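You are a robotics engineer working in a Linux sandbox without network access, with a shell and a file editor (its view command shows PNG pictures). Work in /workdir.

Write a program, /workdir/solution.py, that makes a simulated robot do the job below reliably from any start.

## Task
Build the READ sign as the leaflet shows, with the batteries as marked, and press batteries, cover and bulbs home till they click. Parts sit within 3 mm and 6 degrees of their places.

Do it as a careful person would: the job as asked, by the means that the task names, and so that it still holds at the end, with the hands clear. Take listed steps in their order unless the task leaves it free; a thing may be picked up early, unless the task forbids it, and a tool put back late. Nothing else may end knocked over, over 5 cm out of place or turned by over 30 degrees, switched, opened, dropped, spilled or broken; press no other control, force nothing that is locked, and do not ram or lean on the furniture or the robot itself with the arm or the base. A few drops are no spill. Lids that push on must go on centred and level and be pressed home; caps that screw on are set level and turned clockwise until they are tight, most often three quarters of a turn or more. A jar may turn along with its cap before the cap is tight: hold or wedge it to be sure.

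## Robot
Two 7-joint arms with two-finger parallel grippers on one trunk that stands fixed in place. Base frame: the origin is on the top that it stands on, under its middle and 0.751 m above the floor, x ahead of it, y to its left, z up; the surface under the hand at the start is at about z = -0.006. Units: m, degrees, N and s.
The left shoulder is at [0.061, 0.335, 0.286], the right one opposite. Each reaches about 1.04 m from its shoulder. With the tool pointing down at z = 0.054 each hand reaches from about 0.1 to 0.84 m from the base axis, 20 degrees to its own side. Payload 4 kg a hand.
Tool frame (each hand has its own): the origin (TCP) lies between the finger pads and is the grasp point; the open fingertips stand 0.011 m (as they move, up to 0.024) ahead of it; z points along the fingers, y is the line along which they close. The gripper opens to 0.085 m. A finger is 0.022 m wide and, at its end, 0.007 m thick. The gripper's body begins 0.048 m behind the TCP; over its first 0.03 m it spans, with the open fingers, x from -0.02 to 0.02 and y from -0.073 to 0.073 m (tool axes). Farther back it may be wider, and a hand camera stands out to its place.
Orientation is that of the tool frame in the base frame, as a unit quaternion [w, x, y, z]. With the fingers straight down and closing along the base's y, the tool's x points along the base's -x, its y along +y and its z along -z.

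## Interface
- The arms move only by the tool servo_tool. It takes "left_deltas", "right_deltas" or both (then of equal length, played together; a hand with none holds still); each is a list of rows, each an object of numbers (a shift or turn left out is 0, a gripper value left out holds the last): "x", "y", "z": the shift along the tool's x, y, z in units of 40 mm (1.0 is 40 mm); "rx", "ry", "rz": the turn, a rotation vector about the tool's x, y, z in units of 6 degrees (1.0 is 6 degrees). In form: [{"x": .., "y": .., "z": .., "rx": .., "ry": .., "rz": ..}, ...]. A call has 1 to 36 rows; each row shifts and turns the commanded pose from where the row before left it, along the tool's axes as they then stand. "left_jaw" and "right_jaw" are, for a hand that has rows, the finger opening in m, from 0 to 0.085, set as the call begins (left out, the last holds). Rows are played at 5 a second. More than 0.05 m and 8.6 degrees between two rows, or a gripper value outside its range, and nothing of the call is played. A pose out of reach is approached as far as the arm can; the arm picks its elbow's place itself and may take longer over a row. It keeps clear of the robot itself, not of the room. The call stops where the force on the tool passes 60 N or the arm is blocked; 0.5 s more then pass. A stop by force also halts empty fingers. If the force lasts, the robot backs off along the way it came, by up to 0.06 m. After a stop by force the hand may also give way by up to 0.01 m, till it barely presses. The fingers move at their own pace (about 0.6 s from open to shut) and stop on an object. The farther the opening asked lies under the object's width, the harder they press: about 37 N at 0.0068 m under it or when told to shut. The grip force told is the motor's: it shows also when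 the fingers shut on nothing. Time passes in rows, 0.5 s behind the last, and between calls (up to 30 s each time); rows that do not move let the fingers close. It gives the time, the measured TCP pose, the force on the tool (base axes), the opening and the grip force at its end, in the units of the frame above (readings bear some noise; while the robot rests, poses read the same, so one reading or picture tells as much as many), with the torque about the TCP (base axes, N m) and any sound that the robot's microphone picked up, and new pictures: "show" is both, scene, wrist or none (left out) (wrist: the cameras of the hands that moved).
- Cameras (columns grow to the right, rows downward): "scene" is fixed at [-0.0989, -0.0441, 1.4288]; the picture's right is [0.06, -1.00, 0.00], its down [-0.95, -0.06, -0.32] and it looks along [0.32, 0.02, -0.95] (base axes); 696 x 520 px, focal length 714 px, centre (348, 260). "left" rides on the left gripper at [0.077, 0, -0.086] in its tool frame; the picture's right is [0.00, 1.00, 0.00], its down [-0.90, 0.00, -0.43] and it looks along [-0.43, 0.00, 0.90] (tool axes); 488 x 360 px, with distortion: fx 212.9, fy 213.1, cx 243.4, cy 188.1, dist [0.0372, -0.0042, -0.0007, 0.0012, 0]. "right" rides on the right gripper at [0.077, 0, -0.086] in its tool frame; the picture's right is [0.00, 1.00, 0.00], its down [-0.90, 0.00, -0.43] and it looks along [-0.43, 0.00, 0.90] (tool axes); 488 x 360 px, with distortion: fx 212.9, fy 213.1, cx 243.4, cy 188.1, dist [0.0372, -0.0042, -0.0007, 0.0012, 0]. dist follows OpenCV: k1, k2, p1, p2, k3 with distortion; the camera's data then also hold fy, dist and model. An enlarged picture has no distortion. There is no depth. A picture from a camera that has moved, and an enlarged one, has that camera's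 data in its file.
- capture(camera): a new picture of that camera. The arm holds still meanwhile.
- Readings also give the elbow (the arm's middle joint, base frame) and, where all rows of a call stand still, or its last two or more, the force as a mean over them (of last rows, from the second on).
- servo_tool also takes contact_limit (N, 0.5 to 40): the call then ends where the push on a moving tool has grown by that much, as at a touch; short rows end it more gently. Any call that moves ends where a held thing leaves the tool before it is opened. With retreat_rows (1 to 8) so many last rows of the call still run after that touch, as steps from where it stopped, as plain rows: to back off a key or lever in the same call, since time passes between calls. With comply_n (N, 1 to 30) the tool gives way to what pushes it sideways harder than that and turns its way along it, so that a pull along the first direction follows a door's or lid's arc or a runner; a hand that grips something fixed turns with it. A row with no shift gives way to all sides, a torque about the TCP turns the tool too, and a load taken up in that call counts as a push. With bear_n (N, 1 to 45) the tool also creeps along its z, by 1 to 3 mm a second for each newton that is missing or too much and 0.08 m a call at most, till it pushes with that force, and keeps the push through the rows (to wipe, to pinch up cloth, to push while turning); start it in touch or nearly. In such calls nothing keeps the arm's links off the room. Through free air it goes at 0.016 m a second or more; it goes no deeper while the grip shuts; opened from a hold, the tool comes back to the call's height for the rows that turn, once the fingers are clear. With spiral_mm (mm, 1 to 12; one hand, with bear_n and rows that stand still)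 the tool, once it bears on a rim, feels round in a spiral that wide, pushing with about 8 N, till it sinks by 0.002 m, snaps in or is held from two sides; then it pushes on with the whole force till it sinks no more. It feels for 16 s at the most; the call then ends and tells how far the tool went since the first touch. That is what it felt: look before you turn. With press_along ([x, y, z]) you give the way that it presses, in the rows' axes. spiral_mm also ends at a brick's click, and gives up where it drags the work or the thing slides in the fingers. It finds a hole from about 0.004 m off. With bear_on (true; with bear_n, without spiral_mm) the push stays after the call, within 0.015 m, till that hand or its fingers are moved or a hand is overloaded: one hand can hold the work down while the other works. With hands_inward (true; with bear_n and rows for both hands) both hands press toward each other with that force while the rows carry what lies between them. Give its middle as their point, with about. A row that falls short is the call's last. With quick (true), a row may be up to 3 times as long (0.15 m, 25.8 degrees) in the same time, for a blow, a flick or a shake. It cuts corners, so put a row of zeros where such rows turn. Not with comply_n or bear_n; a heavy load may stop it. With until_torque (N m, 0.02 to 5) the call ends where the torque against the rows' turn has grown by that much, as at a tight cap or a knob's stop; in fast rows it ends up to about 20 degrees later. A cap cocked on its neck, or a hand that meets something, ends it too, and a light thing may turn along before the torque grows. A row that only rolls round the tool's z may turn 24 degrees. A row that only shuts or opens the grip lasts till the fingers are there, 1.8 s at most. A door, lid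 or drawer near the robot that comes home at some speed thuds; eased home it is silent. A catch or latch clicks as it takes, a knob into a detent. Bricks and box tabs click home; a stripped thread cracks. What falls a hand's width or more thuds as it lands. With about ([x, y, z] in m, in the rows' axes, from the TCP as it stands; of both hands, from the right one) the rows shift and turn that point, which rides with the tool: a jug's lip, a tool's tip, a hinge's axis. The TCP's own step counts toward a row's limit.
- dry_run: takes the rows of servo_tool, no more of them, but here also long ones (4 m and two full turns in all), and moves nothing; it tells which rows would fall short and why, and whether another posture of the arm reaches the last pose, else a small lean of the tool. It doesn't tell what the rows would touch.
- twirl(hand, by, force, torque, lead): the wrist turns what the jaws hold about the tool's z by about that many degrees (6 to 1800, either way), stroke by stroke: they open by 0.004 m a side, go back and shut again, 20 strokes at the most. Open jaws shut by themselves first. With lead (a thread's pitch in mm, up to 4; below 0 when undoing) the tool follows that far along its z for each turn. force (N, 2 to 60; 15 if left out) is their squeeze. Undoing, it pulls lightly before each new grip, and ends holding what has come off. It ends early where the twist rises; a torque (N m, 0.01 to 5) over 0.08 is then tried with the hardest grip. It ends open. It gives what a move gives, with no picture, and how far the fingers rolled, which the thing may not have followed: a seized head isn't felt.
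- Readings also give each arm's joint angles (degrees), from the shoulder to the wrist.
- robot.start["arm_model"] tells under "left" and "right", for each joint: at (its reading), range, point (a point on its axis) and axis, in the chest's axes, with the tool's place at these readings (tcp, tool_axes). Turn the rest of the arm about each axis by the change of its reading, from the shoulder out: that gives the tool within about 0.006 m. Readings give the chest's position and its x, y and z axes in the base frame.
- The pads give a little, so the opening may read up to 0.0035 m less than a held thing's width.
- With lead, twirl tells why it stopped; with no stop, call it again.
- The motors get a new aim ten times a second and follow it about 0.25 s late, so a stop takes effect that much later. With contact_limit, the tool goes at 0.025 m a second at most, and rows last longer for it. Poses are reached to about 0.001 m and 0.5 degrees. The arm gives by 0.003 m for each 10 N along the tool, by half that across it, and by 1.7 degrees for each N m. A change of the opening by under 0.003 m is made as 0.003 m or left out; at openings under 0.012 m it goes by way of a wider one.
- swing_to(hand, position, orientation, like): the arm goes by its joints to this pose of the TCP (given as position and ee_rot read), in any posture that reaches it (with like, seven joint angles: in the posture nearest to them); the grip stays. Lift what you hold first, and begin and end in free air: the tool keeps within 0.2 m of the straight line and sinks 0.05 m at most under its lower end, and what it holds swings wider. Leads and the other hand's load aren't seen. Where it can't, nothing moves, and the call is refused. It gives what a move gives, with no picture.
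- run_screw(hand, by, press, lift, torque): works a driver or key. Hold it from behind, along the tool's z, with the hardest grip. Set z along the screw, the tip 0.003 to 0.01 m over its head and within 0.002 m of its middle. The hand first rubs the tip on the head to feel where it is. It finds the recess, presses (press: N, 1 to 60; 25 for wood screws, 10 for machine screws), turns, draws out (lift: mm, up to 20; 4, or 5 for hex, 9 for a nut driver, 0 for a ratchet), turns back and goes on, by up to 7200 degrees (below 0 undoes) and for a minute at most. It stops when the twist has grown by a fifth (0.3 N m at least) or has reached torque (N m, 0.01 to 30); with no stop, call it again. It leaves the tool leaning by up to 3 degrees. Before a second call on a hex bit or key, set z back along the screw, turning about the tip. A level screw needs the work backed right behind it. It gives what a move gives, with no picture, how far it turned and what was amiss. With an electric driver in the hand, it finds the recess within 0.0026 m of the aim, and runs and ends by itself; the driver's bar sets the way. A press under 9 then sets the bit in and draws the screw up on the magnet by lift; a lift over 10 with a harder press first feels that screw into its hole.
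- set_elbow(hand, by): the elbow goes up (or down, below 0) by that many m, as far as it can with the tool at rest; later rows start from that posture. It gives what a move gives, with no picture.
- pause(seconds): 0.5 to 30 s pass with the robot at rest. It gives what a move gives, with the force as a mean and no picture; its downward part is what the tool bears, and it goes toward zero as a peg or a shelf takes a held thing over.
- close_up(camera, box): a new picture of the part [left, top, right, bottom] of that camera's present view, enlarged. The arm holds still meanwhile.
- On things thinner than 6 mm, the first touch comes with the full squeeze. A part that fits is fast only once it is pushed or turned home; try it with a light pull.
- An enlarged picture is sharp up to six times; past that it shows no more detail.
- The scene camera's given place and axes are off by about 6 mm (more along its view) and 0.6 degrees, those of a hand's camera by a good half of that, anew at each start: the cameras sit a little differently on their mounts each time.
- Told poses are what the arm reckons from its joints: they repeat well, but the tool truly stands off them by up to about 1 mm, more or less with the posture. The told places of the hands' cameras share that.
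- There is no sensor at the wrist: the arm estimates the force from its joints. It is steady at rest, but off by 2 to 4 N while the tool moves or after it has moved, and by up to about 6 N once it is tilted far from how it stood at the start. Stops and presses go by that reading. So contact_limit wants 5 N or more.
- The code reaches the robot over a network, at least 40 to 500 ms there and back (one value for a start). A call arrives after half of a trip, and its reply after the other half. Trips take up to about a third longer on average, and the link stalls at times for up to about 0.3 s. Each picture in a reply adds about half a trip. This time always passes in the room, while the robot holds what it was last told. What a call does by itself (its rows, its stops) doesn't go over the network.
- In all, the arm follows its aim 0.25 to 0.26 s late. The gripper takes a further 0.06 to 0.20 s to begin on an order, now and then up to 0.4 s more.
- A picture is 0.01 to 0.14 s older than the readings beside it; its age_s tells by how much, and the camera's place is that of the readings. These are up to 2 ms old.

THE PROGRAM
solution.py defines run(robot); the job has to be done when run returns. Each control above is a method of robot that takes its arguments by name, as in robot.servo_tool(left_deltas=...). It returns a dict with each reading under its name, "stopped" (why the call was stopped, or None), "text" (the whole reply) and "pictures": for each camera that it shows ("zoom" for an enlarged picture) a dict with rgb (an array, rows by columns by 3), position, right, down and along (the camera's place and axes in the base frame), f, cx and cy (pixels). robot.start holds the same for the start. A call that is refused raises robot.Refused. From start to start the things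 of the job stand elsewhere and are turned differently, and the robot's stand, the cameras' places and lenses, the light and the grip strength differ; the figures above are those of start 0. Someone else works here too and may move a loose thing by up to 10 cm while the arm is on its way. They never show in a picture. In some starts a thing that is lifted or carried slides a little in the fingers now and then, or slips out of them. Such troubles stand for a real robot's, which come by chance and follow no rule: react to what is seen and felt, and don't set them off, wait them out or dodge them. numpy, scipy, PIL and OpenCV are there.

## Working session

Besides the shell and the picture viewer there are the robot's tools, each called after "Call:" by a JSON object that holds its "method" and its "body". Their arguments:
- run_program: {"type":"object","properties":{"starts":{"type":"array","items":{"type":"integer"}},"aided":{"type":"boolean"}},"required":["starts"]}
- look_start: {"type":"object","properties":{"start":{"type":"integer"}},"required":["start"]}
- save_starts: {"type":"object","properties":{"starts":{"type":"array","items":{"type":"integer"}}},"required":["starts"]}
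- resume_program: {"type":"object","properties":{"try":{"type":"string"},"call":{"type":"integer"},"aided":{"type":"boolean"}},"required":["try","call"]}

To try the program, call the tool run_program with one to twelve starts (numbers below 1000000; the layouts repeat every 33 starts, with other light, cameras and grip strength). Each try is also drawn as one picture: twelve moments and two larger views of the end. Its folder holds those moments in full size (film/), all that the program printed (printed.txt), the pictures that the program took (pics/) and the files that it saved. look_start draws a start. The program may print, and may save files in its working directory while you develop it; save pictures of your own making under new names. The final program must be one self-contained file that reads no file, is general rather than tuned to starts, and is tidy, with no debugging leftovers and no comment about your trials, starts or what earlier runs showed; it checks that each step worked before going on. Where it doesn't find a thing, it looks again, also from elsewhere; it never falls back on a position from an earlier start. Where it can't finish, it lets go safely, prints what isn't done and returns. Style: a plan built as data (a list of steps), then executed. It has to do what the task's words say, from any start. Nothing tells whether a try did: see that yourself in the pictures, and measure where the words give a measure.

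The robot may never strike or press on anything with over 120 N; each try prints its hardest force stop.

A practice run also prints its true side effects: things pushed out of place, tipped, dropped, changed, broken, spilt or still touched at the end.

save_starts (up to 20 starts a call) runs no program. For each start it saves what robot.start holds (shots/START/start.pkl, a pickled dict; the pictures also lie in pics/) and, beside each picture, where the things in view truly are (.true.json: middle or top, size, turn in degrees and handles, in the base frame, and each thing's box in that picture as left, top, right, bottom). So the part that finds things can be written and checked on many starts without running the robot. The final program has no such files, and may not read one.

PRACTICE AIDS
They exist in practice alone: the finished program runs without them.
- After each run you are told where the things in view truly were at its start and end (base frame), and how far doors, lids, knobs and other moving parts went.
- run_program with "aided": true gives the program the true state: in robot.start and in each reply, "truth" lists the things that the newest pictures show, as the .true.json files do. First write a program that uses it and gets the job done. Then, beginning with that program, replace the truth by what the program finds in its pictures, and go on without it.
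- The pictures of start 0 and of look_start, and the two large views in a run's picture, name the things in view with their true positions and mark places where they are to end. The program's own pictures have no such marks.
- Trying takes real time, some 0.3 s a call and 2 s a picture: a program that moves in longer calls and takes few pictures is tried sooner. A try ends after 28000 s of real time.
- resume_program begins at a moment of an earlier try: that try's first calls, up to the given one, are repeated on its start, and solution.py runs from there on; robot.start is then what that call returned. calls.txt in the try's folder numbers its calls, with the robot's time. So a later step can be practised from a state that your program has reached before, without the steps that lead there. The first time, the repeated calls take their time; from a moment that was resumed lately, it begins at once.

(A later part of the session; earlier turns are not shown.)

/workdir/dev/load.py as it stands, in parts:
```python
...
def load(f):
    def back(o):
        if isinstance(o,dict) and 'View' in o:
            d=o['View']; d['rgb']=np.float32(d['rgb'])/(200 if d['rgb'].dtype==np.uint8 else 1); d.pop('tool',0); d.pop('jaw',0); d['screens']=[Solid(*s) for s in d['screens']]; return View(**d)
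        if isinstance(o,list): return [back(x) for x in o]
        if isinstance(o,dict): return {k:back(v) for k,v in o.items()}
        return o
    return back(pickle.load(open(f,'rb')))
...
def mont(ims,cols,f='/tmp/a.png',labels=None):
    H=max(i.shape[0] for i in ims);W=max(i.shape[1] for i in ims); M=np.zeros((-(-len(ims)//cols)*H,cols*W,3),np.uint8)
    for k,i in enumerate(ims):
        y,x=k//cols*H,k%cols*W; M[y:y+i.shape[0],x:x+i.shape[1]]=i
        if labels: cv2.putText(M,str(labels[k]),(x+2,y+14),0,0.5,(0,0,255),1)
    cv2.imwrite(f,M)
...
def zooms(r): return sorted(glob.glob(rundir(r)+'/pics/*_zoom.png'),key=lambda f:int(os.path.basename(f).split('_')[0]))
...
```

Call:
{"method": "run_program", "body": {"starts": [231,232,233,234,235,236,237,238,239,240,241,242]}}

```text
start 231: the program ran to its end; ended at 2014 s after 876 calls; force stops 0; side effects: none; picture: runs/045_start231/film.png
truly, at the start (base frame, m): teal letter middle [0.369, -0.275, 0.052], turned -90.0 degrees; yellow letter middle [0.368, -0.375, 0.052], turned -90.0 degrees; purple letter middle [0.264, -0.275, 0.052], turned -90.0 degrees; pink letter middle [0.263, -0.375, 0.052], turned -90.0 degrees; rechargeable battery middle [0.462, -0.22, 0.011], turned -10.0 degrees; rechargeable battery middle [0.327, -0.238, 0.011], turned 66.0 degrees; battery cover middle [0.446, -0.141, 0.015], turned 37.0 degrees; pink bulb middle [0.467, 0.237, 0.014], turned -66.0 degrees; pink bulb middle [0.213, 0.192, 0.015], turned -3.0 degrees; yellow bulb middle [0.201, 0.246, 0.014], turned -139.0 degrees; yellow bulb middle [0.328, 0.201, 0.027], turned -90.0 degrees; teal bulb middle [0.451, 0.32, 0.014], turned -8.0 degrees; teal bulb middle [0.387, 0.342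, 0.014], turned 174.0 degrees; purple bulb middle [0.381, 0.267, 0.014], turned -17.0 degrees; purple bulb middle [0.2, 0.381, 0.014], turned -112.0 degrees; wing nut middle [0.554, 0.008, 0.139], turned -90.0 degrees
truly, at the end (base frame, m): teal letter middle [0.285, -0.069, 0.068], turned -91.0 degrees; yellow letter middle [0.286, 0.01, 0.068], turned -90.0 degrees; purple letter middle [0.284, -0.15, 0.068], turned -91.0 degrees; pink letter middle [0.287, 0.091, 0.068], turned -91.0 degrees; rechargeable battery middle [0.335, 0.002, 0.039], turned -91.0 degrees; rechargeable battery middle [0.335, -0.062, 0.039], turned -90.0 degrees; battery cover middle [0.335, -0.03, 0.043], turned -91.0 degrees; pink bulb middle [0.234, 0.071, 0.04], turned -137.0 degrees; yellow bulb middle [0.234, 0.031, 0.04], turned 76.0 degrees; teal bulb middle [0.233, -0.049, 0.04], turned 120.0 degrees; teal bulb middle [0.233, -0.089, 0.04], turned 179.0 degrees; purple bulb middle [0.232, -0.129, 0.04], turned 119.0 degrees; purple bulb middle [0.232, -0.169, 0.04], turned 139.0 degrees; purple t-shirt middle [0.302, 0.534, 0.04], its own corners (two of the hem, then the upper outer ends) [[0.31, 0.44, 0.0], [0.283, 0.545, -0.001], [0.431, 0.453, 0.009], [0.242, 0.466, -0.002]], the middle of its top edge [0.335, 0.644, 0.001], 12% lying open
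Setback with the battery: the battery slipped out of the fingers
Setback with the letter A: the letter A slipped out of the fingers
The sign is built.

start 232: the program ran to its end; ended at 1965 s after 874 calls; force stops 0; side effects: none; picture: runs/045_start232/film.png
truly, at the start (base frame, m): teal letter middle [0.372, -0.238, 0.051], turned -86.0 degrees; yellow letter middle [0.379, -0.337, 0.051], turned -86.0 degrees; purple letter middle [0.267, -0.245, 0.051], turned -86.0 degrees; pink letter middle [0.275, -0.345, 0.051], turned -86.0 degrees; rechargeable battery middle [0.384, 0.018, 0.011], turned 8.0 degrees; rechargeable battery middle [0.451, 0.051, 0.011], turned 12.0 degrees; battery cover middle [0.384, -0.105, 0.014], turned -87.0 degrees; pink bulb middle [0.405, 0.277, 0.014], turned 70.0 degrees; pink bulb middle [0.356, 0.413, 0.014], turned 158.0 degrees; yellow bulb middle [0.341, 0.342, 0.014], turned -77.0 degrees; yellow bulb middle [0.095, 0.119, 0.006], turned -41.0 degrees; teal bulb middle [0.164, 0.258, 0.013], turned 42.0 degrees; teal bulb middle [0.399, 0.322, 0.014], turned -62.0 degrees; purple bulb middle [0.288, 0.282, 0.026], turned -86.0 degrees; purple bulb middle [0.338, 0.297, 0.014], turned -146.0 degrees; poppy card middle [0.63, 0.203, 0.142], turned 4.0 degrees
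truly, at the end (base frame, m): teal letter middle [0.272, -0.039, 0.067], turned -86.0 degrees; yellow letter middle [0.266, 0.04, 0.067], turned -86.0 degrees; purple letter middle [0.277, -0.119, 0.067], turned -86.0 degrees; pink letter middle [0.26, 0.12, 0.067], turned -86.0 degrees; rechargeable battery middle [0.316, 0.036, 0.039], turned -86.0 degrees; rechargeable battery middle [0.321, -0.028, 0.04], turned -86.0 degrees; battery cover middle [0.319, 0.004, 0.042], turned -86.0 degrees; pink bulb middle [0.207, 0.136, 0.039], turned -130.0 degrees; pink bulb middle [0.21, 0.096, 0.039], turned -131.0 degrees; yellow bulb middle [0.215, 0.017, 0.039], turned -161.0 degrees; yellow bulb middle [0.213, 0.057, 0.039], turned 50.0 degrees; teal bulb middle [0.218, -0.023, 0.039], turned -126.0 degrees; teal bulb middle [0.221, -0.063, 0.039], turned -176.0 degrees; purple bulb middle [0.224, -0.103, 0.039], turned 171.0 degrees; purple bulb middle [0.227, -0.143, 0.039], turned 155.0 degrees; purple t-shirt middle [0.24, 0.564, 0.04], its own corners (two of the hem, then the upper outer ends) [[0.255, 0.471, 0.0], [0.22, 0.573, -0.002], [0.374, 0.493, 0.008], [0.185, 0.491, -0.003]], the middle of its top edge [0.264, 0.676, 0.001], 12% lying open
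Setback with the battery: the left arm stopped on its way: stopped (left hand): the held thing left the tool; the commanded pose is now the measured one
Setback with the battery: the battery slipped out of the fingers
Setback with the cover: the cover is no longer where it was
The sign is built.

start 233: the program ran to its end; ended at 2492 s after 891 calls; force stops 0; side effects: none; picture: runs/045_start233/film.png
truly, at the start (base frame, m): teal letter middle [0.356, -0.284, 0.046], turned -92.0 degrees; yellow letter middle [0.352, -0.384, 0.046], turned -92.0 degrees; purple letter middle [0.251, -0.279, 0.046], turned -92.0 degrees; pink letter middle [0.247, -0.379, 0.046], turned -92.0 degrees; rechargeable battery middle [0.407, -0.149, 0.006], turned 176.0 degrees; rechargeable battery middle [0.466, -0.233, 0.006], turned -72.0 degrees; battery cover middle [0.459, -0.065, 0.009], turned -107.0 degrees; pink bulb middle [0.173, 0.171, 0.002], turned 152.0 degrees; pink bulb middle [0.262, 0.245, 0.021], turned -92.0 degrees; yellow bulb middle [0.168, 0.215, 0.002], turned -152.0 degrees; yellow bulb middle [0.206, 0.357, 0.008], turned 122.0 degrees; teal bulb middle [0.106, 0.069, 0.002], turned -3.0 degrees; teal bulb middle [0.336, 0.338, 0.021], turned -92.0 degrees; purple bulb middle [0.395, 0.334, 0.009], turned -106.0 degrees; purple bulb middle [0.373, 0.211, 0.009], turned -80.0 degrees; wing nut middle [0.55, -0.006, 0.133], turned -92.0 degrees
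truly, at the end (base frame, m): teal letter middle [0.279, -0.076, 0.062], turned -92.0 degrees; yellow letter middle [0.282, 0.004, 0.062], turned -92.0 degrees; purple letter middle [0.276, -0.156, 0.062], turned -92.0 degrees; pink letter middle [0.285, 0.085, 0.062], turned -92.0 degrees; rechargeable battery middle [0.331, -0.006, 0.034], turned -92.0 degrees; rechargeable battery middle [0.329, -0.069, 0.034], turned -92.0 degrees; battery cover middle [0.33, -0.037, 0.038], turned -92.0 degrees; pink bulb middle [0.234, 0.106, 0.035], turned -139.0 degrees; pink bulb middle [0.232, 0.066, 0.035], turned 141.0 degrees; yellow bulb middle [0.231, 0.026, 0.035], turned 55.0 degrees; yellow bulb middle [0.229, -0.013, 0.035], turned -169.0 degrees; teal bulb middle [0.227, -0.053, 0.035], turned 59.0 degrees; teal bulb middle [0.226, -0.093, 0.035], turned 118.0 degrees; purple bulb middle [0.223, -0.173, 0.035], turned 175.0 degrees; purple bulb middle [0.224, -0.133, 0.035], turned -162.0 degrees; purple t-shirt middle [0.316, 0.527, 0.036], its own corners (two of the hem, then the upper outer ends) [[0.32, 0.433, -0.005], [0.297, 0.539, -0.007], [0.441, 0.442, 0.004], [0.253, 0.461, -0.007]], the middle of its top edge [0.352, 0.636, -0.004], 12% lying open
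The sign is built.

start 234: the program ran to its end; ended at 2568 s after 974 calls; force stops 0; side effects: none; picture: runs/045_start234/film.png
truly, at the start (base frame, m): teal letter middle [0.354, -0.273, 0.051], turned -89.0 degrees; yellow letter middle [0.355, -0.373, 0.051], turned -89.0 degrees; purple letter middle [0.249, -0.274, 0.051], turned -89.0 degrees; pink letter middle [0.25, -0.374, 0.051], turned -89.0 degrees; rechargeable battery middle [0.425, 0.081, 0.01], turned -124.0 degrees; rechargeable battery middle [0.362, 0.087, 0.01], turned -84.0 degrees; battery cover middle [0.417, -0.229, 0.014], turned 109.0 degrees; pink bulb middle [0.422, 0.244, 0.014], turned -131.0 degrees; pink bulb middle [0.366, 0.325, 0.014], turned 17.0 degrees; yellow bulb middle [0.178, 0.312, 0.014], turned -100.0 degrees; yellow bulb middle [0.354, 0.218, 0.014], turned 148.0 degrees; teal bulb middle [0.179, 0.279, 0.013], turned 123.0 degrees; teal bulb middle [0.423, 0.206, 0.014], turned 117.0 degrees; purple bulb middle [0.285, 0.397, 0.013], turned 43.0 degrees; purple bulb middle [0.222, 0.388, 0.014], turned -175.0 degrees; wing nut middle [0.533, 0.014, 0.138], turned -89.0 degrees
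truly, at the end (base frame, m): teal letter middle [0.267, -0.069, 0.067], turned -89.0 degrees; yellow letter middle [0.265, 0.011, 0.067], turned -89.0 degrees; purple letter middle [0.267, -0.149, 0.067], turned -89.0 degrees; pink letter middle [0.265, 0.091, 0.067], turned -89.0 degrees; rechargeable battery middle [0.316, -0.06, 0.039], turned -89.0 degrees; rechargeable battery middle [0.315, 0.004, 0.039], turned -89.0 degrees; battery cover middle [0.316, -0.028, 0.042], turned -89.0 degrees; pink bulb middle [0.212, 0.11, 0.039], turned -165.0 degrees; pink bulb middle [0.212, 0.07, 0.039], turned -150.0 degrees; yellow bulb middle [0.214, -0.01, 0.039], turned 122.0 degrees; yellow bulb middle [0.213, 0.03, 0.039], turned -150.0 degrees; teal bulb middle [0.214, -0.05, 0.039], turned -165.0 degrees; teal bulb middle [0.215, -0.09, 0.039], turned 180.0 degrees; purple bulb middle [0.216, -0.17, 0.039], turned 122.0 degrees; purple bulb middle [0.215, -0.13, 0.039], turned 178.0 degrees; purple t-shirt middle [0.271, 0.535, 0.04], its own corners (two of the hem, then the upper outer ends) [[0.281, 0.441, -0.001], [0.252, 0.545, -0.002], [0.401, 0.456, 0.008], [0.213, 0.466, -0.003]], the middle of its top edge [0.302, 0.646, 0.0], 12% lying open
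Setback with the cover: the cover is no longer where it was
Setback with the yellow bulb: it does not go into its seat the way that it is held
The sign is built.

start 235: the program ran to its end; ended at 1994 s after 903 calls; force stops 0; side effects: none; picture: runs/045_start235/film.png
truly, at the start (base frame, m): teal letter middle [0.37, -0.352, 0.051], turned -86.0 degrees; yellow letter middle [0.376, -0.452, 0.051], turned -86.0 degrees; purple letter middle [0.265, -0.359, 0.051], turned -86.0 degrees; pink letter middle [0.271, -0.458, 0.051], turned -86.0 degrees; rechargeable battery middle [0.458, -0.1, 0.011], turned 109.0 degrees; rechargeable battery middle [0.419, 0.038, 0.011], turned -153.0 degrees; battery cover middle [0.458, -0.205, 0.014], turned -41.0 degrees; pink bulb middle [0.421, 0.157, 0.014], turned 73.0 degrees; pink bulb middle [0.108, 0.138, 0.007], turned -22.0 degrees; yellow bulb middle [0.38, 0.274, 0.014], turned -140.0 degrees; yellow bulb middle [0.165, 0.249, 0.014], turned 30.0 degrees; teal bulb middle [0.399, 0.21, 0.014], turned 160.0 degrees; teal bulb middle [0.13, 0.275, 0.007], turned -175.0 degrees; purple bulb middle [0.331, 0.295, 0.014], turned 117.0 degrees; purple bulb middle [0.351, 0.13, 0.014], turned -123.0 degrees; wing nut middle [0.535, -0.056, 0.138], turned -86.0 degrees
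truly, at the end (base frame, m): teal letter middle [0.273, -0.153, 0.067], turned -86.0 degrees; yellow letter middle [0.268, -0.073, 0.067], turned -86.0 degrees; purple letter middle [0.277, -0.233, 0.067], turned -86.0 degrees; pink letter middle [0.262, 0.007, 0.067], turned -86.0 degrees; rechargeable battery middle [0.318, -0.078, 0.039], turned -86.0 degrees; rechargeable battery middle [0.322, -0.142, 0.039], turned -86.0 degrees; battery cover middle [0.32, -0.11, 0.042], turned 94.0 degrees; pink bulb middle [0.212, -0.016, 0.039], turned -176.0 degrees; pink bulb middle [0.209, 0.024, 0.039], turned 68.0 degrees; yellow bulb middle [0.217, -0.096, 0.039], turned -177.0 degrees; yellow bulb middle [0.214, -0.056, 0.039], turned -142.0 degrees; teal bulb middle [0.219, -0.136, 0.039], turned -177.0 degrees; teal bulb middle [0.221, -0.176, 0.039], turned -21.0 degrees; purple bulb middle [0.226, -0.256, 0.039], turned -102.0 degrees; purple bulb middle [0.224, -0.216, 0.039], turned 109.0 degrees; purple t-shirt middle [0.247, 0.451, 0.04], its own corners (two of the hem, then the upper outer ends) [[0.261, 0.357, 0.0], [0.227, 0.46, -0.002], [0.381, 0.378, 0.009], [0.191, 0.378, -0.002]], the middle of its top edge [0.272, 0.563, 0.001], 12% lying open
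The sign is built.

start 236: the program ran to its end; ended at 1783 s after 804 calls; force stops 0; side effects: none; picture: runs/045_start236/film.png
truly, at the start (base frame, m): teal letter middle [0.399, -0.278, 0.05], turned -89.0 degrees; yellow letter middle [0.401, -0.378, 0.05], turned -89.0 degrees; purple letter middle [0.294, -0.281, 0.05], turned -89.0 degrees; pink letter middle [0.296, -0.381, 0.05], turned -89.0 degrees; rechargeable battery middle [0.516, 0.116, 0.008], turned 1.0 degrees; rechargeable battery middle [0.492, 0.021, 0.01], turned 166.0 degrees; battery cover middle [0.473, -0.087, 0.013], turned -78.0 degrees; pink bulb middle [0.449, 0.298, 0.013], turned -41.0 degrees; pink bulb middle [0.27, 0.243, 0.025], turned -89.0 degrees; yellow bulb middle [0.386, 0.297, 0.013], turned -133.0 degrees; yellow bulb middle [0.186, 0.097, 0.005], turned 147.0 degrees; teal bulb middle [0.338, 0.341, 0.025], turned -89.0 degrees; purple bulb middle [0.419, 0.214, 0.013], turned -114.0 degrees; purple bulb middle [0.355, 0.393, 0.012], turned -161.0 degrees; violet card middle [0.676, 0.234, 0.142], turned 1.0 degrees; leaflet middle [0.669, 0.067, 0.348], turned -90.0 degrees
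truly, at the end (base frame, m): teal letter middle [0.308, -0.075, 0.066], turned -89.0 degrees; yellow letter middle [0.306, 0.005, 0.066], turned -89.0 degrees; purple letter middle [0.31, -0.156, 0.066], turned -89.0 degrees; pink letter middle [0.305, 0.084, 0.066], turned -89.0 degrees; rechargeable battery middle [0.358, -0.066, 0.038], turned -89.0 degrees; rechargeable battery middle [0.356, -0.002, 0.038], turned -89.0 degrees; battery cover middle [0.357, -0.034, 0.041], turned -89.0 degrees; pink bulb middle [0.253, 0.064, 0.038], turned -135.0 degrees; pink bulb middle [0.252, 0.104, 0.038], turned 145.0 degrees; yellow bulb middle [0.254, -0.016, 0.038], turned -177.0 degrees; yellow bulb middle [0.254, 0.024, 0.038], turned -60.0 degrees; teal bulb middle [0.255, -0.056, 0.038], turned 179.0 degrees; teal bulb middle [0.256, -0.096, 0.038], turned 129.0 degrees; purple bulb middle [0.257, -0.136, 0.038], turned 121.0 degrees; purple bulb middle [0.258, -0.176, 0.038], turned -137.0 degrees; purple t-shirt middle [0.305, 0.529, 0.039], its own corners (two of the hem, then the upper outer ends) [[0.316, 0.435, -0.001], [0.286, 0.539, -0.003], [0.436, 0.452, 0.007], [0.247, 0.459, -0.003]], the middle of its top edge [0.334, 0.64, 0.0], 12% lying open
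Setback with the cover: the right arm stopped on its way: stopped (right hand): the held thing left the tool; the commanded pose is now the measured one
Setback with the cover: the cover slipped out of the fingers
The sign is built.

start 237: the program ran to its end; ended at 2126 s after 922 calls; force stops 0; side effects: none; picture: runs/045_start237/film.png
truly, at the start (base frame, m): teal letter middle [0.352, -0.201, 0.051], turned -90.0 degrees; yellow letter middle [0.353, -0.301, 0.051], turned -90.0 degrees; purple letter middle [0.247, -0.202, 0.051], turned -90.0 degrees; pink letter middle [0.248, -0.302, 0.051], turned -90.0 degrees; rechargeable battery middle [0.441, 0.164, 0.011], turned -6.0 degrees; rechargeable battery middle [0.427, 0.022, 0.011], turned -12.0 degrees; battery cover middle [0.467, -0.126, 0.014], turned 88.0 degrees; pink bulb middle [0.409, 0.339, 0.014], turned -106.0 degrees; pink bulb middle [0.145, 0.447, 0.006], turned -149.0 degrees; yellow bulb middle [0.233, 0.418, 0.026], turned -90.0 degrees; yellow bulb middle [0.272, 0.461, 0.014], turned 142.0 degrees; teal bulb middle [0.414, 0.4, 0.014], turned -46.0 degrees; teal bulb middle [0.391, 0.306, 0.014], turned 7.0 degrees; purple bulb middle [0.356, 0.408, 0.014], turned -72.0 degrees; purple bulb middle [0.136, 0.396, 0.006], turned 109.0 degrees; wing nut middle [0.534, 0.005, 0.138], turned -90.0 degrees
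truly, at the end (base frame, m): teal letter middle [0.266, 0.003, 0.067], turned -90.0 degrees; yellow letter middle [0.266, 0.084, 0.067], turned -90.0 degrees; purple letter middle [0.267, -0.076, 0.067], turned -90.0 degrees; pink letter middle [0.265, 0.163, 0.067], turned -90.0 degrees; rechargeable battery middle [0.316, 0.011, 0.039], turned -90.0 degrees; rechargeable battery middle [0.315, 0.075, 0.039], turned -90.0 degrees; battery cover middle [0.316, 0.043, 0.042], turned 91.0 degrees; pink bulb middle [0.213, 0.183, 0.039], turned -135.0 degrees; yellow bulb middle [0.213, 0.103, 0.039], turned 102.0 degrees; yellow bulb middle [0.214, 0.063, 0.039], turned -100.0 degrees; teal bulb middle [0.214, -0.017, 0.039], turned -163.0 degrees; teal bulb middle [0.214, 0.023, 0.039], turned -149.0 degrees; purple bulb middle [0.215, -0.097, 0.039], turned 178.0 degrees; purple bulb middle [0.215, -0.057, 0.039], turned -165.0 degrees; purple t-shirt middle [0.274, 0.607, 0.04], its own corners (two of the hem, then the upper outer ends) [[0.282, 0.513, 0.0], [0.254, 0.618, -0.002], [0.403, 0.528, 0.008], [0.214, 0.538, -0.003]], the middle of its top edge [0.305, 0.718, 0.001], 12% lying open; marigold card middle [0.638, 0.391, 0.142], turned 0.0 degrees
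Setback with the cover: it does not go into its seat the way that it is held
Setback with the pink bulb: something near the pink bulb has moved
The sign is built.

start 238: the program ran to its end; ended at 2837 s after 1375 calls; force stops 0; side effects: none; picture: runs/045_start238/film.png
truly, at the start (base frame, m): teal letter middle [0.318, -0.282, 0.047], turned -94.0 degrees; yellow letter middle [0.312, -0.381, 0.047], turned -94.0 degrees; pink letter middle [0.207, -0.375, 0.047], turned -94.0 degrees; rechargeable battery middle [0.454, 0.139, 0.006], turned -113.0 degrees; rechargeable battery middle [0.427, -0.022, 0.007], turned 86.0 degrees; battery cover middle [0.427, -0.128, 0.01], turned 25.0 degrees; pink bulb middle [0.246, 0.398, 0.009], turned 108.0 degrees; pink bulb middle [0.161, 0.352, 0.002], turned -167.0 degrees; yellow bulb middle [0.389, 0.262, 0.009], turned -105.0 degrees; yellow bulb middle [0.305, 0.196, 0.022], turned -94.0 degrees; teal bulb middle [0.139, 0.312, 0.002], turned 156.0 degrees; teal bulb middle [0.42, 0.341, 0.009], turned -8.0 degrees; purple bulb middle [0.296, 0.382, 0.009], turned 166.0 degrees; purple bulb middle [0.381, 0.229, 0.009], turned 50.0 degrees; wing nut middle [0.514, -0.089, 0.134], turned -94.0 degrees; wing nut middle [0.52, -0.009, 0.134], turned -94.0 degrees
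truly, at the end (base frame, m): teal letter middle [0.247, -0.072, 0.063], turned -94.0 degrees; yellow letter middle [0.252, 0.008, 0.063], turned -94.0 degrees; purple letter middle [0.242, -0.151, 0.063], turned -93.0 degrees; pink letter middle [0.258, 0.087, 0.063], turned -94.0 degrees; rechargeable battery middle [0.297, -0.067, 0.034], turned -94.0 degrees; rechargeable battery middle [0.301, -0.003, 0.034], turned -94.0 degrees; battery cover middle [0.299, -0.035, 0.038], turned 87.0 degrees; pink bulb middle [0.204, 0.071, 0.035], turned -154.0 degrees; pink bulb middle [0.207, 0.111, 0.035], turned -169.0 degrees; yellow bulb middle [0.199, -0.009, 0.035], turned -154.0 degrees; yellow bulb middle [0.201, 0.031, 0.035], turned 88.0 degrees; teal bulb middle [0.196, -0.049, 0.035], turned 46.0 degrees; teal bulb middle [0.194, -0.089, 0.035], turned 175.0 degrees; purple bulb middle [0.189, -0.168, 0.035], turned 160.0 degrees; purple bulb middle [0.191, -0.128, 0.035], turned 175.0 degrees; purple t-shirt middle [0.299, 0.53, 0.036], its own corners (two of the hem, then the upper outer ends) [[0.301, 0.436, -0.005], [0.281, 0.542, -0.006], [0.422, 0.441, 0.004], [0.235, 0.466, -0.007]], the middle of its top edge [0.338, 0.638, -0.004], 12% lying open
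Setback with the teal bulb: it does not go into its seat the way that it is held
The sign is built.

start 239: the program ran to its end; ended at 2275 s after 950 calls; force stops 0; side effects: none; picture: runs/045_start239/film.png
truly, at the start (base frame, m): teal letter middle [0.352, -0.237, 0.045], turned -90.0 degrees; yellow letter middle [0.351, -0.337, 0.045], turned -90.0 degrees; purple letter middle [0.247, -0.237, 0.045], turned -90.0 degrees; pink letter middle [0.246, -0.337, 0.045], turned -90.0 degrees; rechargeable battery middle [0.486, 0.212, -0.003], turned -82.0 degrees; rechargeable battery middle [0.445, -0.116, 0.005], turned 83.0 degrees; battery cover middle [0.408, -0.078, 0.008], turned -90.0 degrees; pink bulb middle [0.377, 0.233, 0.008], turned 146.0 degrees; yellow bulb middle [0.168, 0.333, 0.005], turned 154.0 degrees; yellow bulb middle [0.422, 0.352, 0.008], turned -57.0 degrees; teal bulb middle [0.159, 0.358, 0.0], turned -147.0 degrees; teal bulb middle [0.409, 0.296, 0.008], turned -69.0 degrees; purple bulb middle [0.363, 0.423, 0.008], turned -159.0 degrees; purple bulb middle [0.255, 0.427, 0.008], turned -165.0 degrees; wing nut middle [0.537, 0.046, 0.132], turned -90.0 degrees; blotter pad middle [0.641, -0.254, 0.136], turned 0.0 degrees
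truly, at the end (base frame, m): teal letter middle [0.268, -0.032, 0.061], turned -90.0 degrees; yellow letter middle [0.269, 0.049, 0.061], turned -91.0 degrees; purple letter middle [0.267, -0.111, 0.061], turned -90.0 degrees; rechargeable battery middle [0.318, -0.024, 0.033], turned -90.0 degrees; rechargeable battery middle [0.319, 0.04, 0.033], turned -90.0 degrees; battery cover middle [0.318, 0.008, 0.036], turned -90.0 degrees; pink bulb middle [0.217, 0.109, 0.033], turned 151.0 degrees; yellow bulb middle [0.217, 0.069, 0.033], turned -136.0 degrees; yellow bulb middle [0.216, 0.029, 0.033], turned -153.0 degrees; teal bulb middle [0.216, -0.051, 0.033], turned -155.0 degrees; teal bulb middle [0.216, -0.011, 0.033], turned -165.0 degrees; purple bulb middle [0.215, -0.131, 0.033], turned 179.0 degrees; purple bulb middle [0.216, -0.091, 0.033], turned 178.0 degrees; purple t-shirt middle [0.285, 0.572, 0.034], its own corners (two of the hem, then the upper outer ends) [[0.292, 0.478, -0.006], [0.266, 0.583, -0.008], [0.413, 0.49, 0.002], [0.225, 0.504, -0.009]], the middle of its top edge [0.317, 0.682, -0.005], 12% lying open
The sign is built.

start 240: the program ran to its end; ended at 2263 s after 986 calls; force stops 0; side effects: none; picture: runs/045_start240/film.png
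truly, at the start (base frame, m): teal letter middle [0.393, -0.248, 0.048], turned -92.0 degrees; yellow letter middle [0.39, -0.348, 0.048], turned -92.0 degrees; purple letter middle [0.288, -0.245, 0.048], turned -92.0 degrees; pink letter middle [0.285, -0.345, 0.048], turned -92.0 degrees; rechargeable battery middle [0.419, 0.038, 0.008], turned 91.0 degrees; rechargeable battery middle [0.51, 0.129, 0.008], turned 9.0 degrees; battery cover middle [0.499, -0.176, 0.011], turned -91.0 degrees; pink bulb middle [0.243, 0.425, 0.01], turned 51.0 degrees; pink bulb middle [0.494, 0.305, 0.011], turned -6.0 degrees; yellow bulb middle [0.169, 0.347, 0.003], turned 54.0 degrees; yellow bulb middle [0.455, 0.265, 0.011], turned 80.0 degrees; teal bulb middle [0.291, 0.231, 0.023], turned -92.0 degrees; teal bulb middle [0.406, 0.259, 0.011], turned 80.0 degrees; purple bulb middle [0.401, 0.415, 0.011], turned -23.0 degrees; purple bulb middle [0.218, 0.222, 0.006], turned -124.0 degrees; wing nut middle [0.583, 0.032, 0.135], turned -92.0 degrees
truly, at the end (base frame, m): teal letter middle [0.314, -0.04, 0.064], turned -91.0 degrees; yellow letter middle [0.316, 0.039, 0.064], turned -91.0 degrees; purple letter middle [0.312, -0.12, 0.064], turned -92.0 degrees; pink letter middle [0.318, 0.119, 0.064], turned -91.0 degrees; rechargeable battery middle [0.364, -0.034, 0.036], turned -91.0 degrees; rechargeable battery middle [0.366, 0.03, 0.036], turned -92.0 degrees; battery cover middle [0.365, -0.002, 0.039], turned 88.0 degrees; pink bulb middle [0.265, 0.1, 0.036], turned -169.0 degrees; pink bulb middle [0.266, 0.14, 0.036], turned -152.0 degrees; yellow bulb middle [0.263, 0.02, 0.036], turned -118.0 degrees; yellow bulb middle [0.264, 0.06, 0.036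], turned -137.0 degrees; teal bulb middle [0.262, -0.02, 0.036], turned -140.0 degrees; teal bulb middle [0.261, -0.06, 0.036], turned -167.0 degrees; purple bulb middle [0.259, -0.139, 0.036], turned -125.0 degrees; purple bulb middle [0.26, -0.099, 0.036], turned -167.0 degrees; purple t-shirt middle [0.343, 0.563, 0.037], its own corners (two of the hem, then the upper outer ends) [[0.348, 0.469, -0.003], [0.324, 0.574, -0.005], [0.469, 0.479, 0.005], [0.281, 0.496, -0.006]], the middle of its top edge [0.377, 0.672, -0.002], 12% lying open
Setback with the battery: the left arm stopped on its way: stopped (left hand): the held thing left the tool; the commanded pose is now the measured one
Setback with the battery: the battery slipped out of the fingers
Setback with the letter E: the letter E slipped out of the fingers
The sign is built.

start 241: the program ran to its end; ended at 1865 s after 801 calls; force stops 0; side effects: none; picture: runs/045_start241/film.png
truly, at the start (base frame, m): teal letter middle [0.39, -0.344, 0.048], turned -90.0 degrees; yellow letter middle [0.389, -0.444, 0.048], turned -90.0 degrees; purple letter middle [0.285, -0.344, 0.048], turned -90.0 degrees; pink letter middle [0.284, -0.444, 0.048], turned -90.0 degrees; rechargeable battery middle [0.398, 0.099, 0.008], turned 168.0 degrees; rechargeable battery middle [0.412, -0.054, 0.008], turned 86.0 degrees; battery cover middle [0.474, -0.269, 0.011], turned 51.0 degrees; pink bulb middle [0.401, 0.194, 0.011], turned 45.0 degrees; pink bulb middle [0.408, 0.318, 0.011], turned -61.0 degrees; yellow bulb middle [0.423, 0.247, 0.011], turned 106.0 degrees; yellow bulb middle [0.188, 0.28, 0.004], turned 90.0 degrees; teal bulb middle [0.277, 0.132, 0.023], turned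 -90.0 degrees; teal bulb middle [0.458, 0.184, 0.011], turned -17.0 degrees; purple bulb middle [0.233, 0.191, 0.011], turned -66.0 degrees; purple bulb middle [0.227, 0.12, 0.011], turned -103.0 degrees; wing nut middle [0.574, -0.06, 0.135], turned -90.0 degrees
truly, at the end (base frame, m): teal letter middle [0.306, -0.139, 0.064], turned -90.0 degrees; yellow letter middle [0.307, -0.059, 0.064], turned -90.0 degrees; purple letter middle [0.305, -0.219, 0.064], turned -90.0 degrees; pink letter middle [0.307, 0.021, 0.064], turned -90.0 degrees; rechargeable battery middle [0.356, -0.131, 0.036], turned -90.0 degrees; rechargeable battery middle [0.356, -0.067, 0.036], turned -91.0 degrees; battery cover middle [0.356, -0.099, 0.039], turned 90.0 degrees; pink bulb middle [0.255, 0.041, 0.036], turned 168.0 degrees; pink bulb middle [0.255, 0.001, 0.036], turned -166.0 degrees; yellow bulb middle [0.254, -0.079, 0.036], turned 179.0 degrees; yellow bulb middle [0.255, -0.039, 0.036], turned -165.0 degrees; teal bulb middle [0.254, -0.119, 0.036], turned -20.0 degrees; teal bulb middle [0.254, -0.159, 0.036], turned 119.0 degrees; purple bulb middle [0.253, -0.239, 0.036], turned -106.0 degrees; purple bulb middle [0.254, -0.199, 0.036], turned 151.0 degrees; purple t-shirt middle [0.322, 0.465, 0.037], its own corners (two of the hem, then the upper outer ends) [[0.329, 0.371, -0.003], [0.302, 0.476, -0.005], [0.45, 0.384, 0.006], [0.261, 0.397, -0.005]], the middle of its top edge [0.354, 0.575, -0.002], 12% lying open
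The sign is built.

start 242: the program ran to its end; ended at 1873 s after 850 calls; force stops 0; side effects: none; picture: runs/045_start242/film.png
truly, at the start (base frame, m): teal letter middle [0.331, -0.359, 0.052], turned -96.0 degrees; yellow letter middle [0.321, -0.459, 0.052], turned -96.0 degrees; purple letter middle [0.226, -0.349, 0.052], turned -96.0 degrees; pink letter middle [0.216, -0.449, 0.052], turned -96.0 degrees; rechargeable battery middle [0.397, 0.053, 0.011], turned -85.0 degrees; rechargeable battery middle [0.459, 0.087, 0.011], turned 12.0 degrees; battery cover middle [0.452, -0.157, 0.015], turned 57.0 degrees; pink bulb middle [0.222, 0.141, 0.014], turned 23.0 degrees; yellow bulb middle [0.392, 0.259, 0.014], turned 113.0 degrees; yellow bulb middle [0.412, 0.109, 0.014], turned -25.0 degrees; teal bulb middle [0.18, 0.27, 0.007], turned 160.0 degrees; teal bulb middle [0.443, 0.249, 0.014], turned 127.0 degrees; purple bulb middle [0.213, 0.193, 0.014], turned -108.0 degrees; purple bulb middle [0.273, 0.221, 0.027], turned -96.0 degrees; leaflet middle [0.638, -0.072, 0.35], turned -94.0 degrees; wing nut middle [0.533, -0.174, 0.139], turned -96.0 degrees
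truly, at the end (base frame, m): teal letter middle [0.267, -0.147, 0.068], turned -96.0 degrees; yellow letter middle [0.274, -0.067, 0.068], turned -96.0 degrees; purple letter middle [0.259, -0.227, 0.068], turned -95.0 degrees; pink letter middle [0.282, 0.012, 0.068], turned -96.0 degrees; rechargeable battery middle [0.323, -0.08, 0.039], turned -95.0 degrees; rechargeable battery middle [0.317, -0.144, 0.039], turned -96.0 degrees; battery cover middle [0.32, -0.112, 0.043], turned -96.0 degrees; pink bulb middle [0.232, 0.037, 0.04], turned 80.0 degrees; pink bulb middle [0.228, -0.003, 0.04], turned -156.0 degrees; yellow bulb middle [0.22, -0.082, 0.04], turned -171.0 degrees; yellow bulb middle [0.224, -0.043, 0.04], turned -171.0 degrees; teal bulb middle [0.217, -0.122, 0.04], turned 144.0 degrees; teal bulb middle [0.213, -0.162, 0.04], turned 174.0 degrees; purple bulb middle [0.209, -0.202, 0.04], turned 145.0 degrees; purple bulb middle [0.205, -0.242, 0.04], turned 114.0 degrees; purple t-shirt middle [0.338, 0.453, 0.041], its own corners (two of the hem, then the upper outer ends) [[0.337, 0.358, 0.0], [0.321, 0.465, -0.001], [0.459, 0.36, 0.009], [0.272, 0.39, -0.002]], the middle of its top edge [0.381, 0.559, 0.001], 12% lying open
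The sign is built.
```

```bash
cd /workdir && cmp solution.py dev/final_045.py && cmp solution.py runs/045_start242/solution.py && echo same && OMP_NUM_THREADS=1 python3 - <<'E'
exec(open('dev/load.py').read())
ims,labels=[],[]
for s in (231,237,239):
    z=zooms('045_start%d'%s)
    for i in (-23,-17,-15):
        ims.append(cv2.imread(z[i])); labels.append('%d %s'%(s,os.path.basename(z[i])))
mont(ims,3,labels=labels)
ims,labels=[],[]
for s in range(231,243):
    z=zooms('045_start%d'%s); ims.append(cv2.imread(z[-3])); labels.append(s)
mont(ims,3,f='/tmp/b.png',labels=labels)
E
```

```text
same
```

View /tmp/a.png

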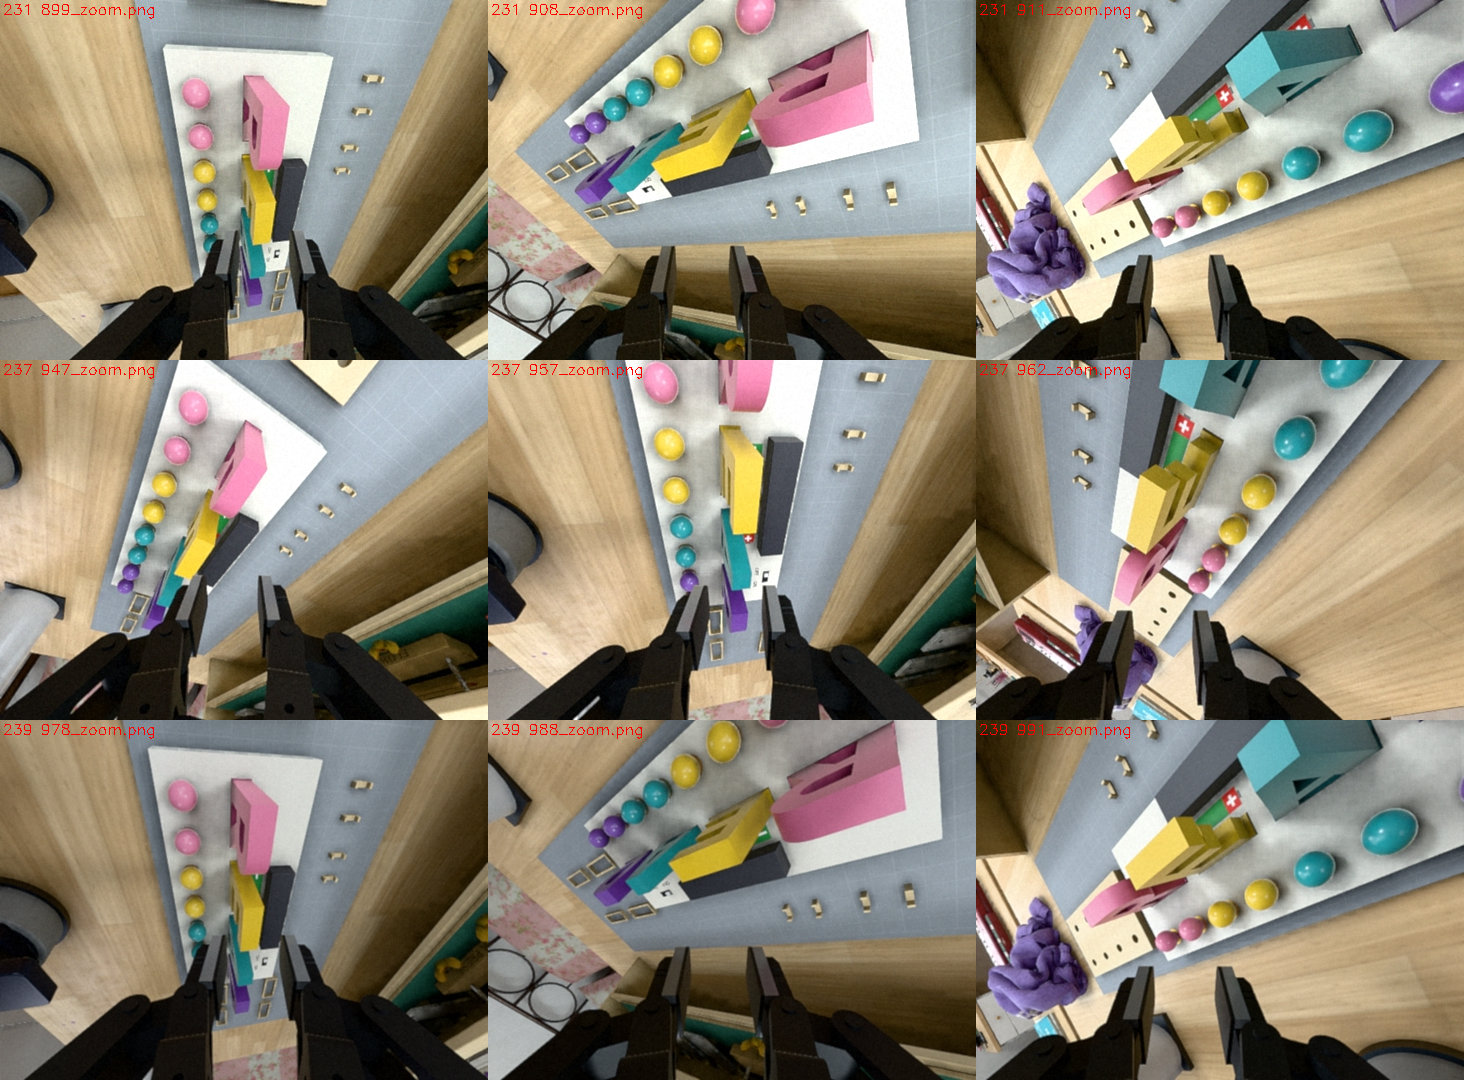

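View /tmp/b.png

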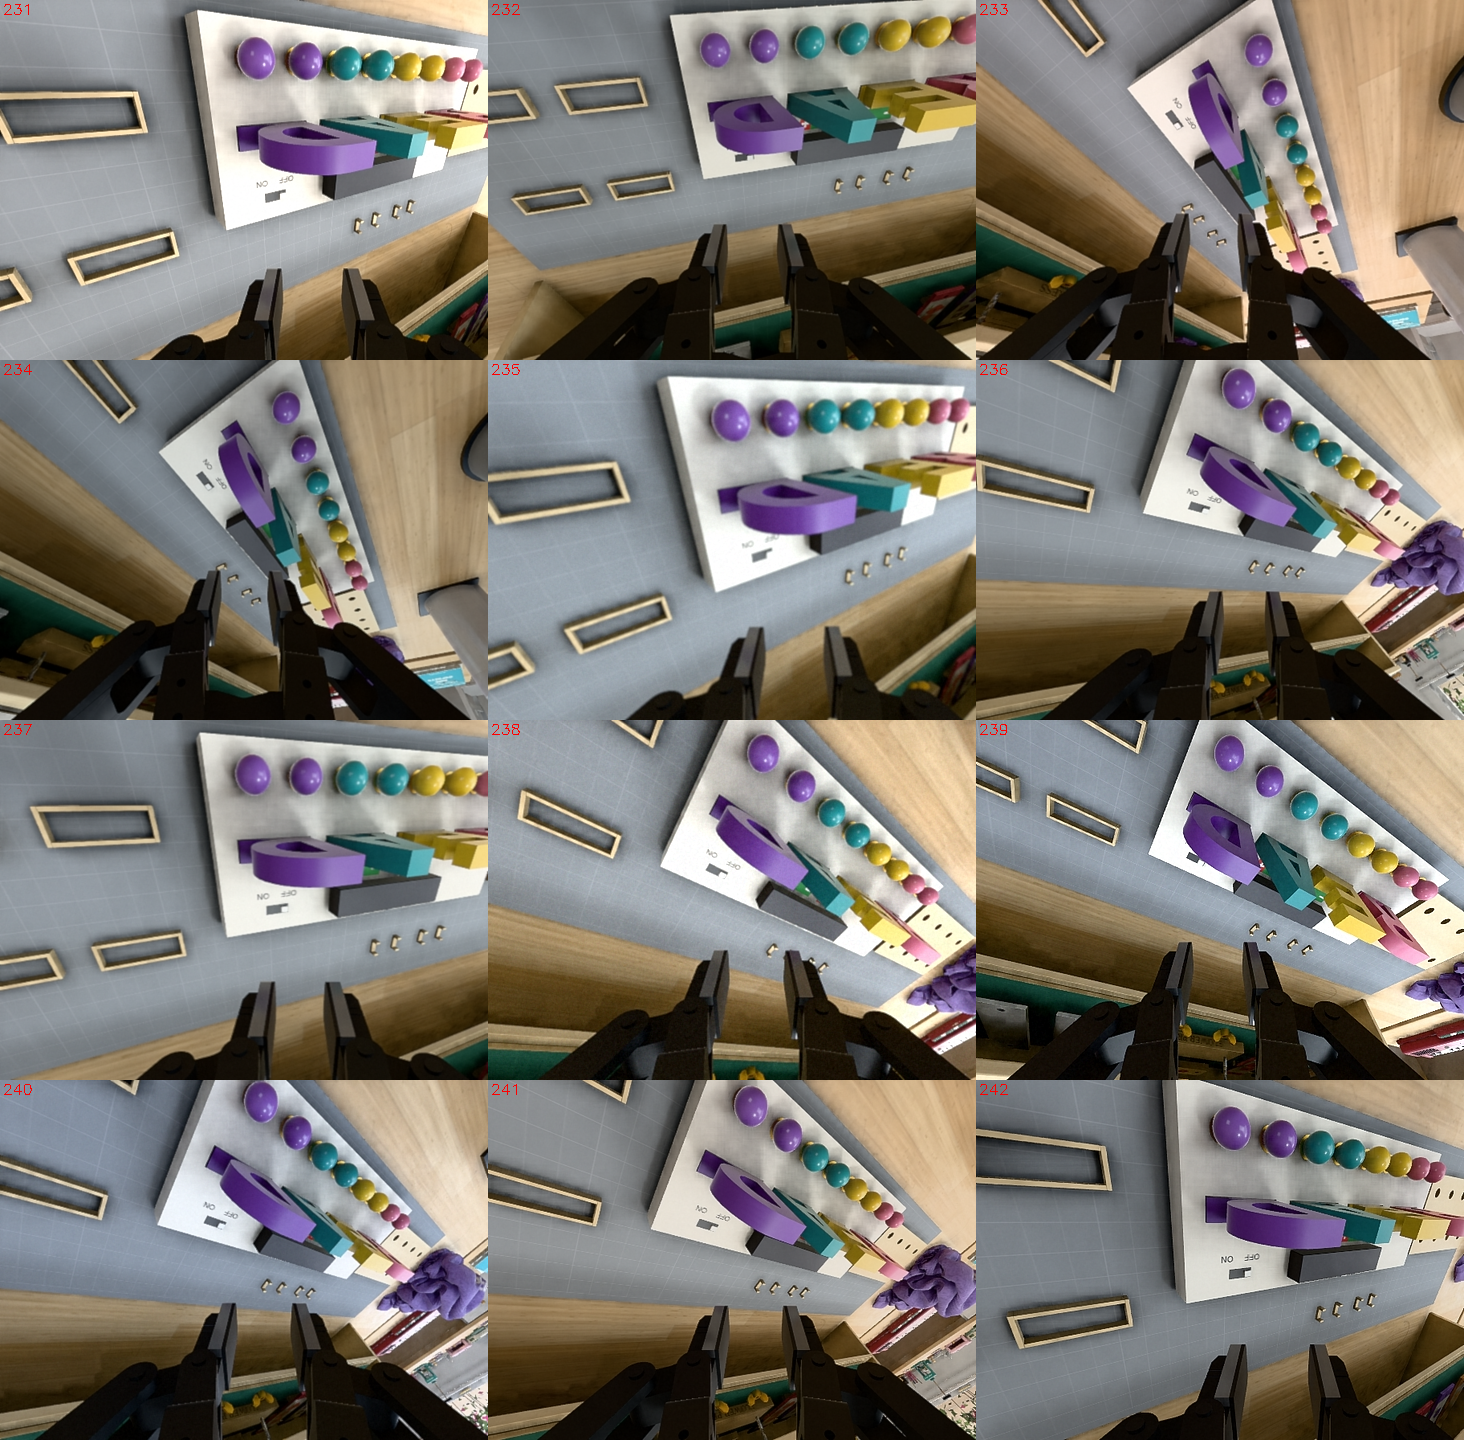

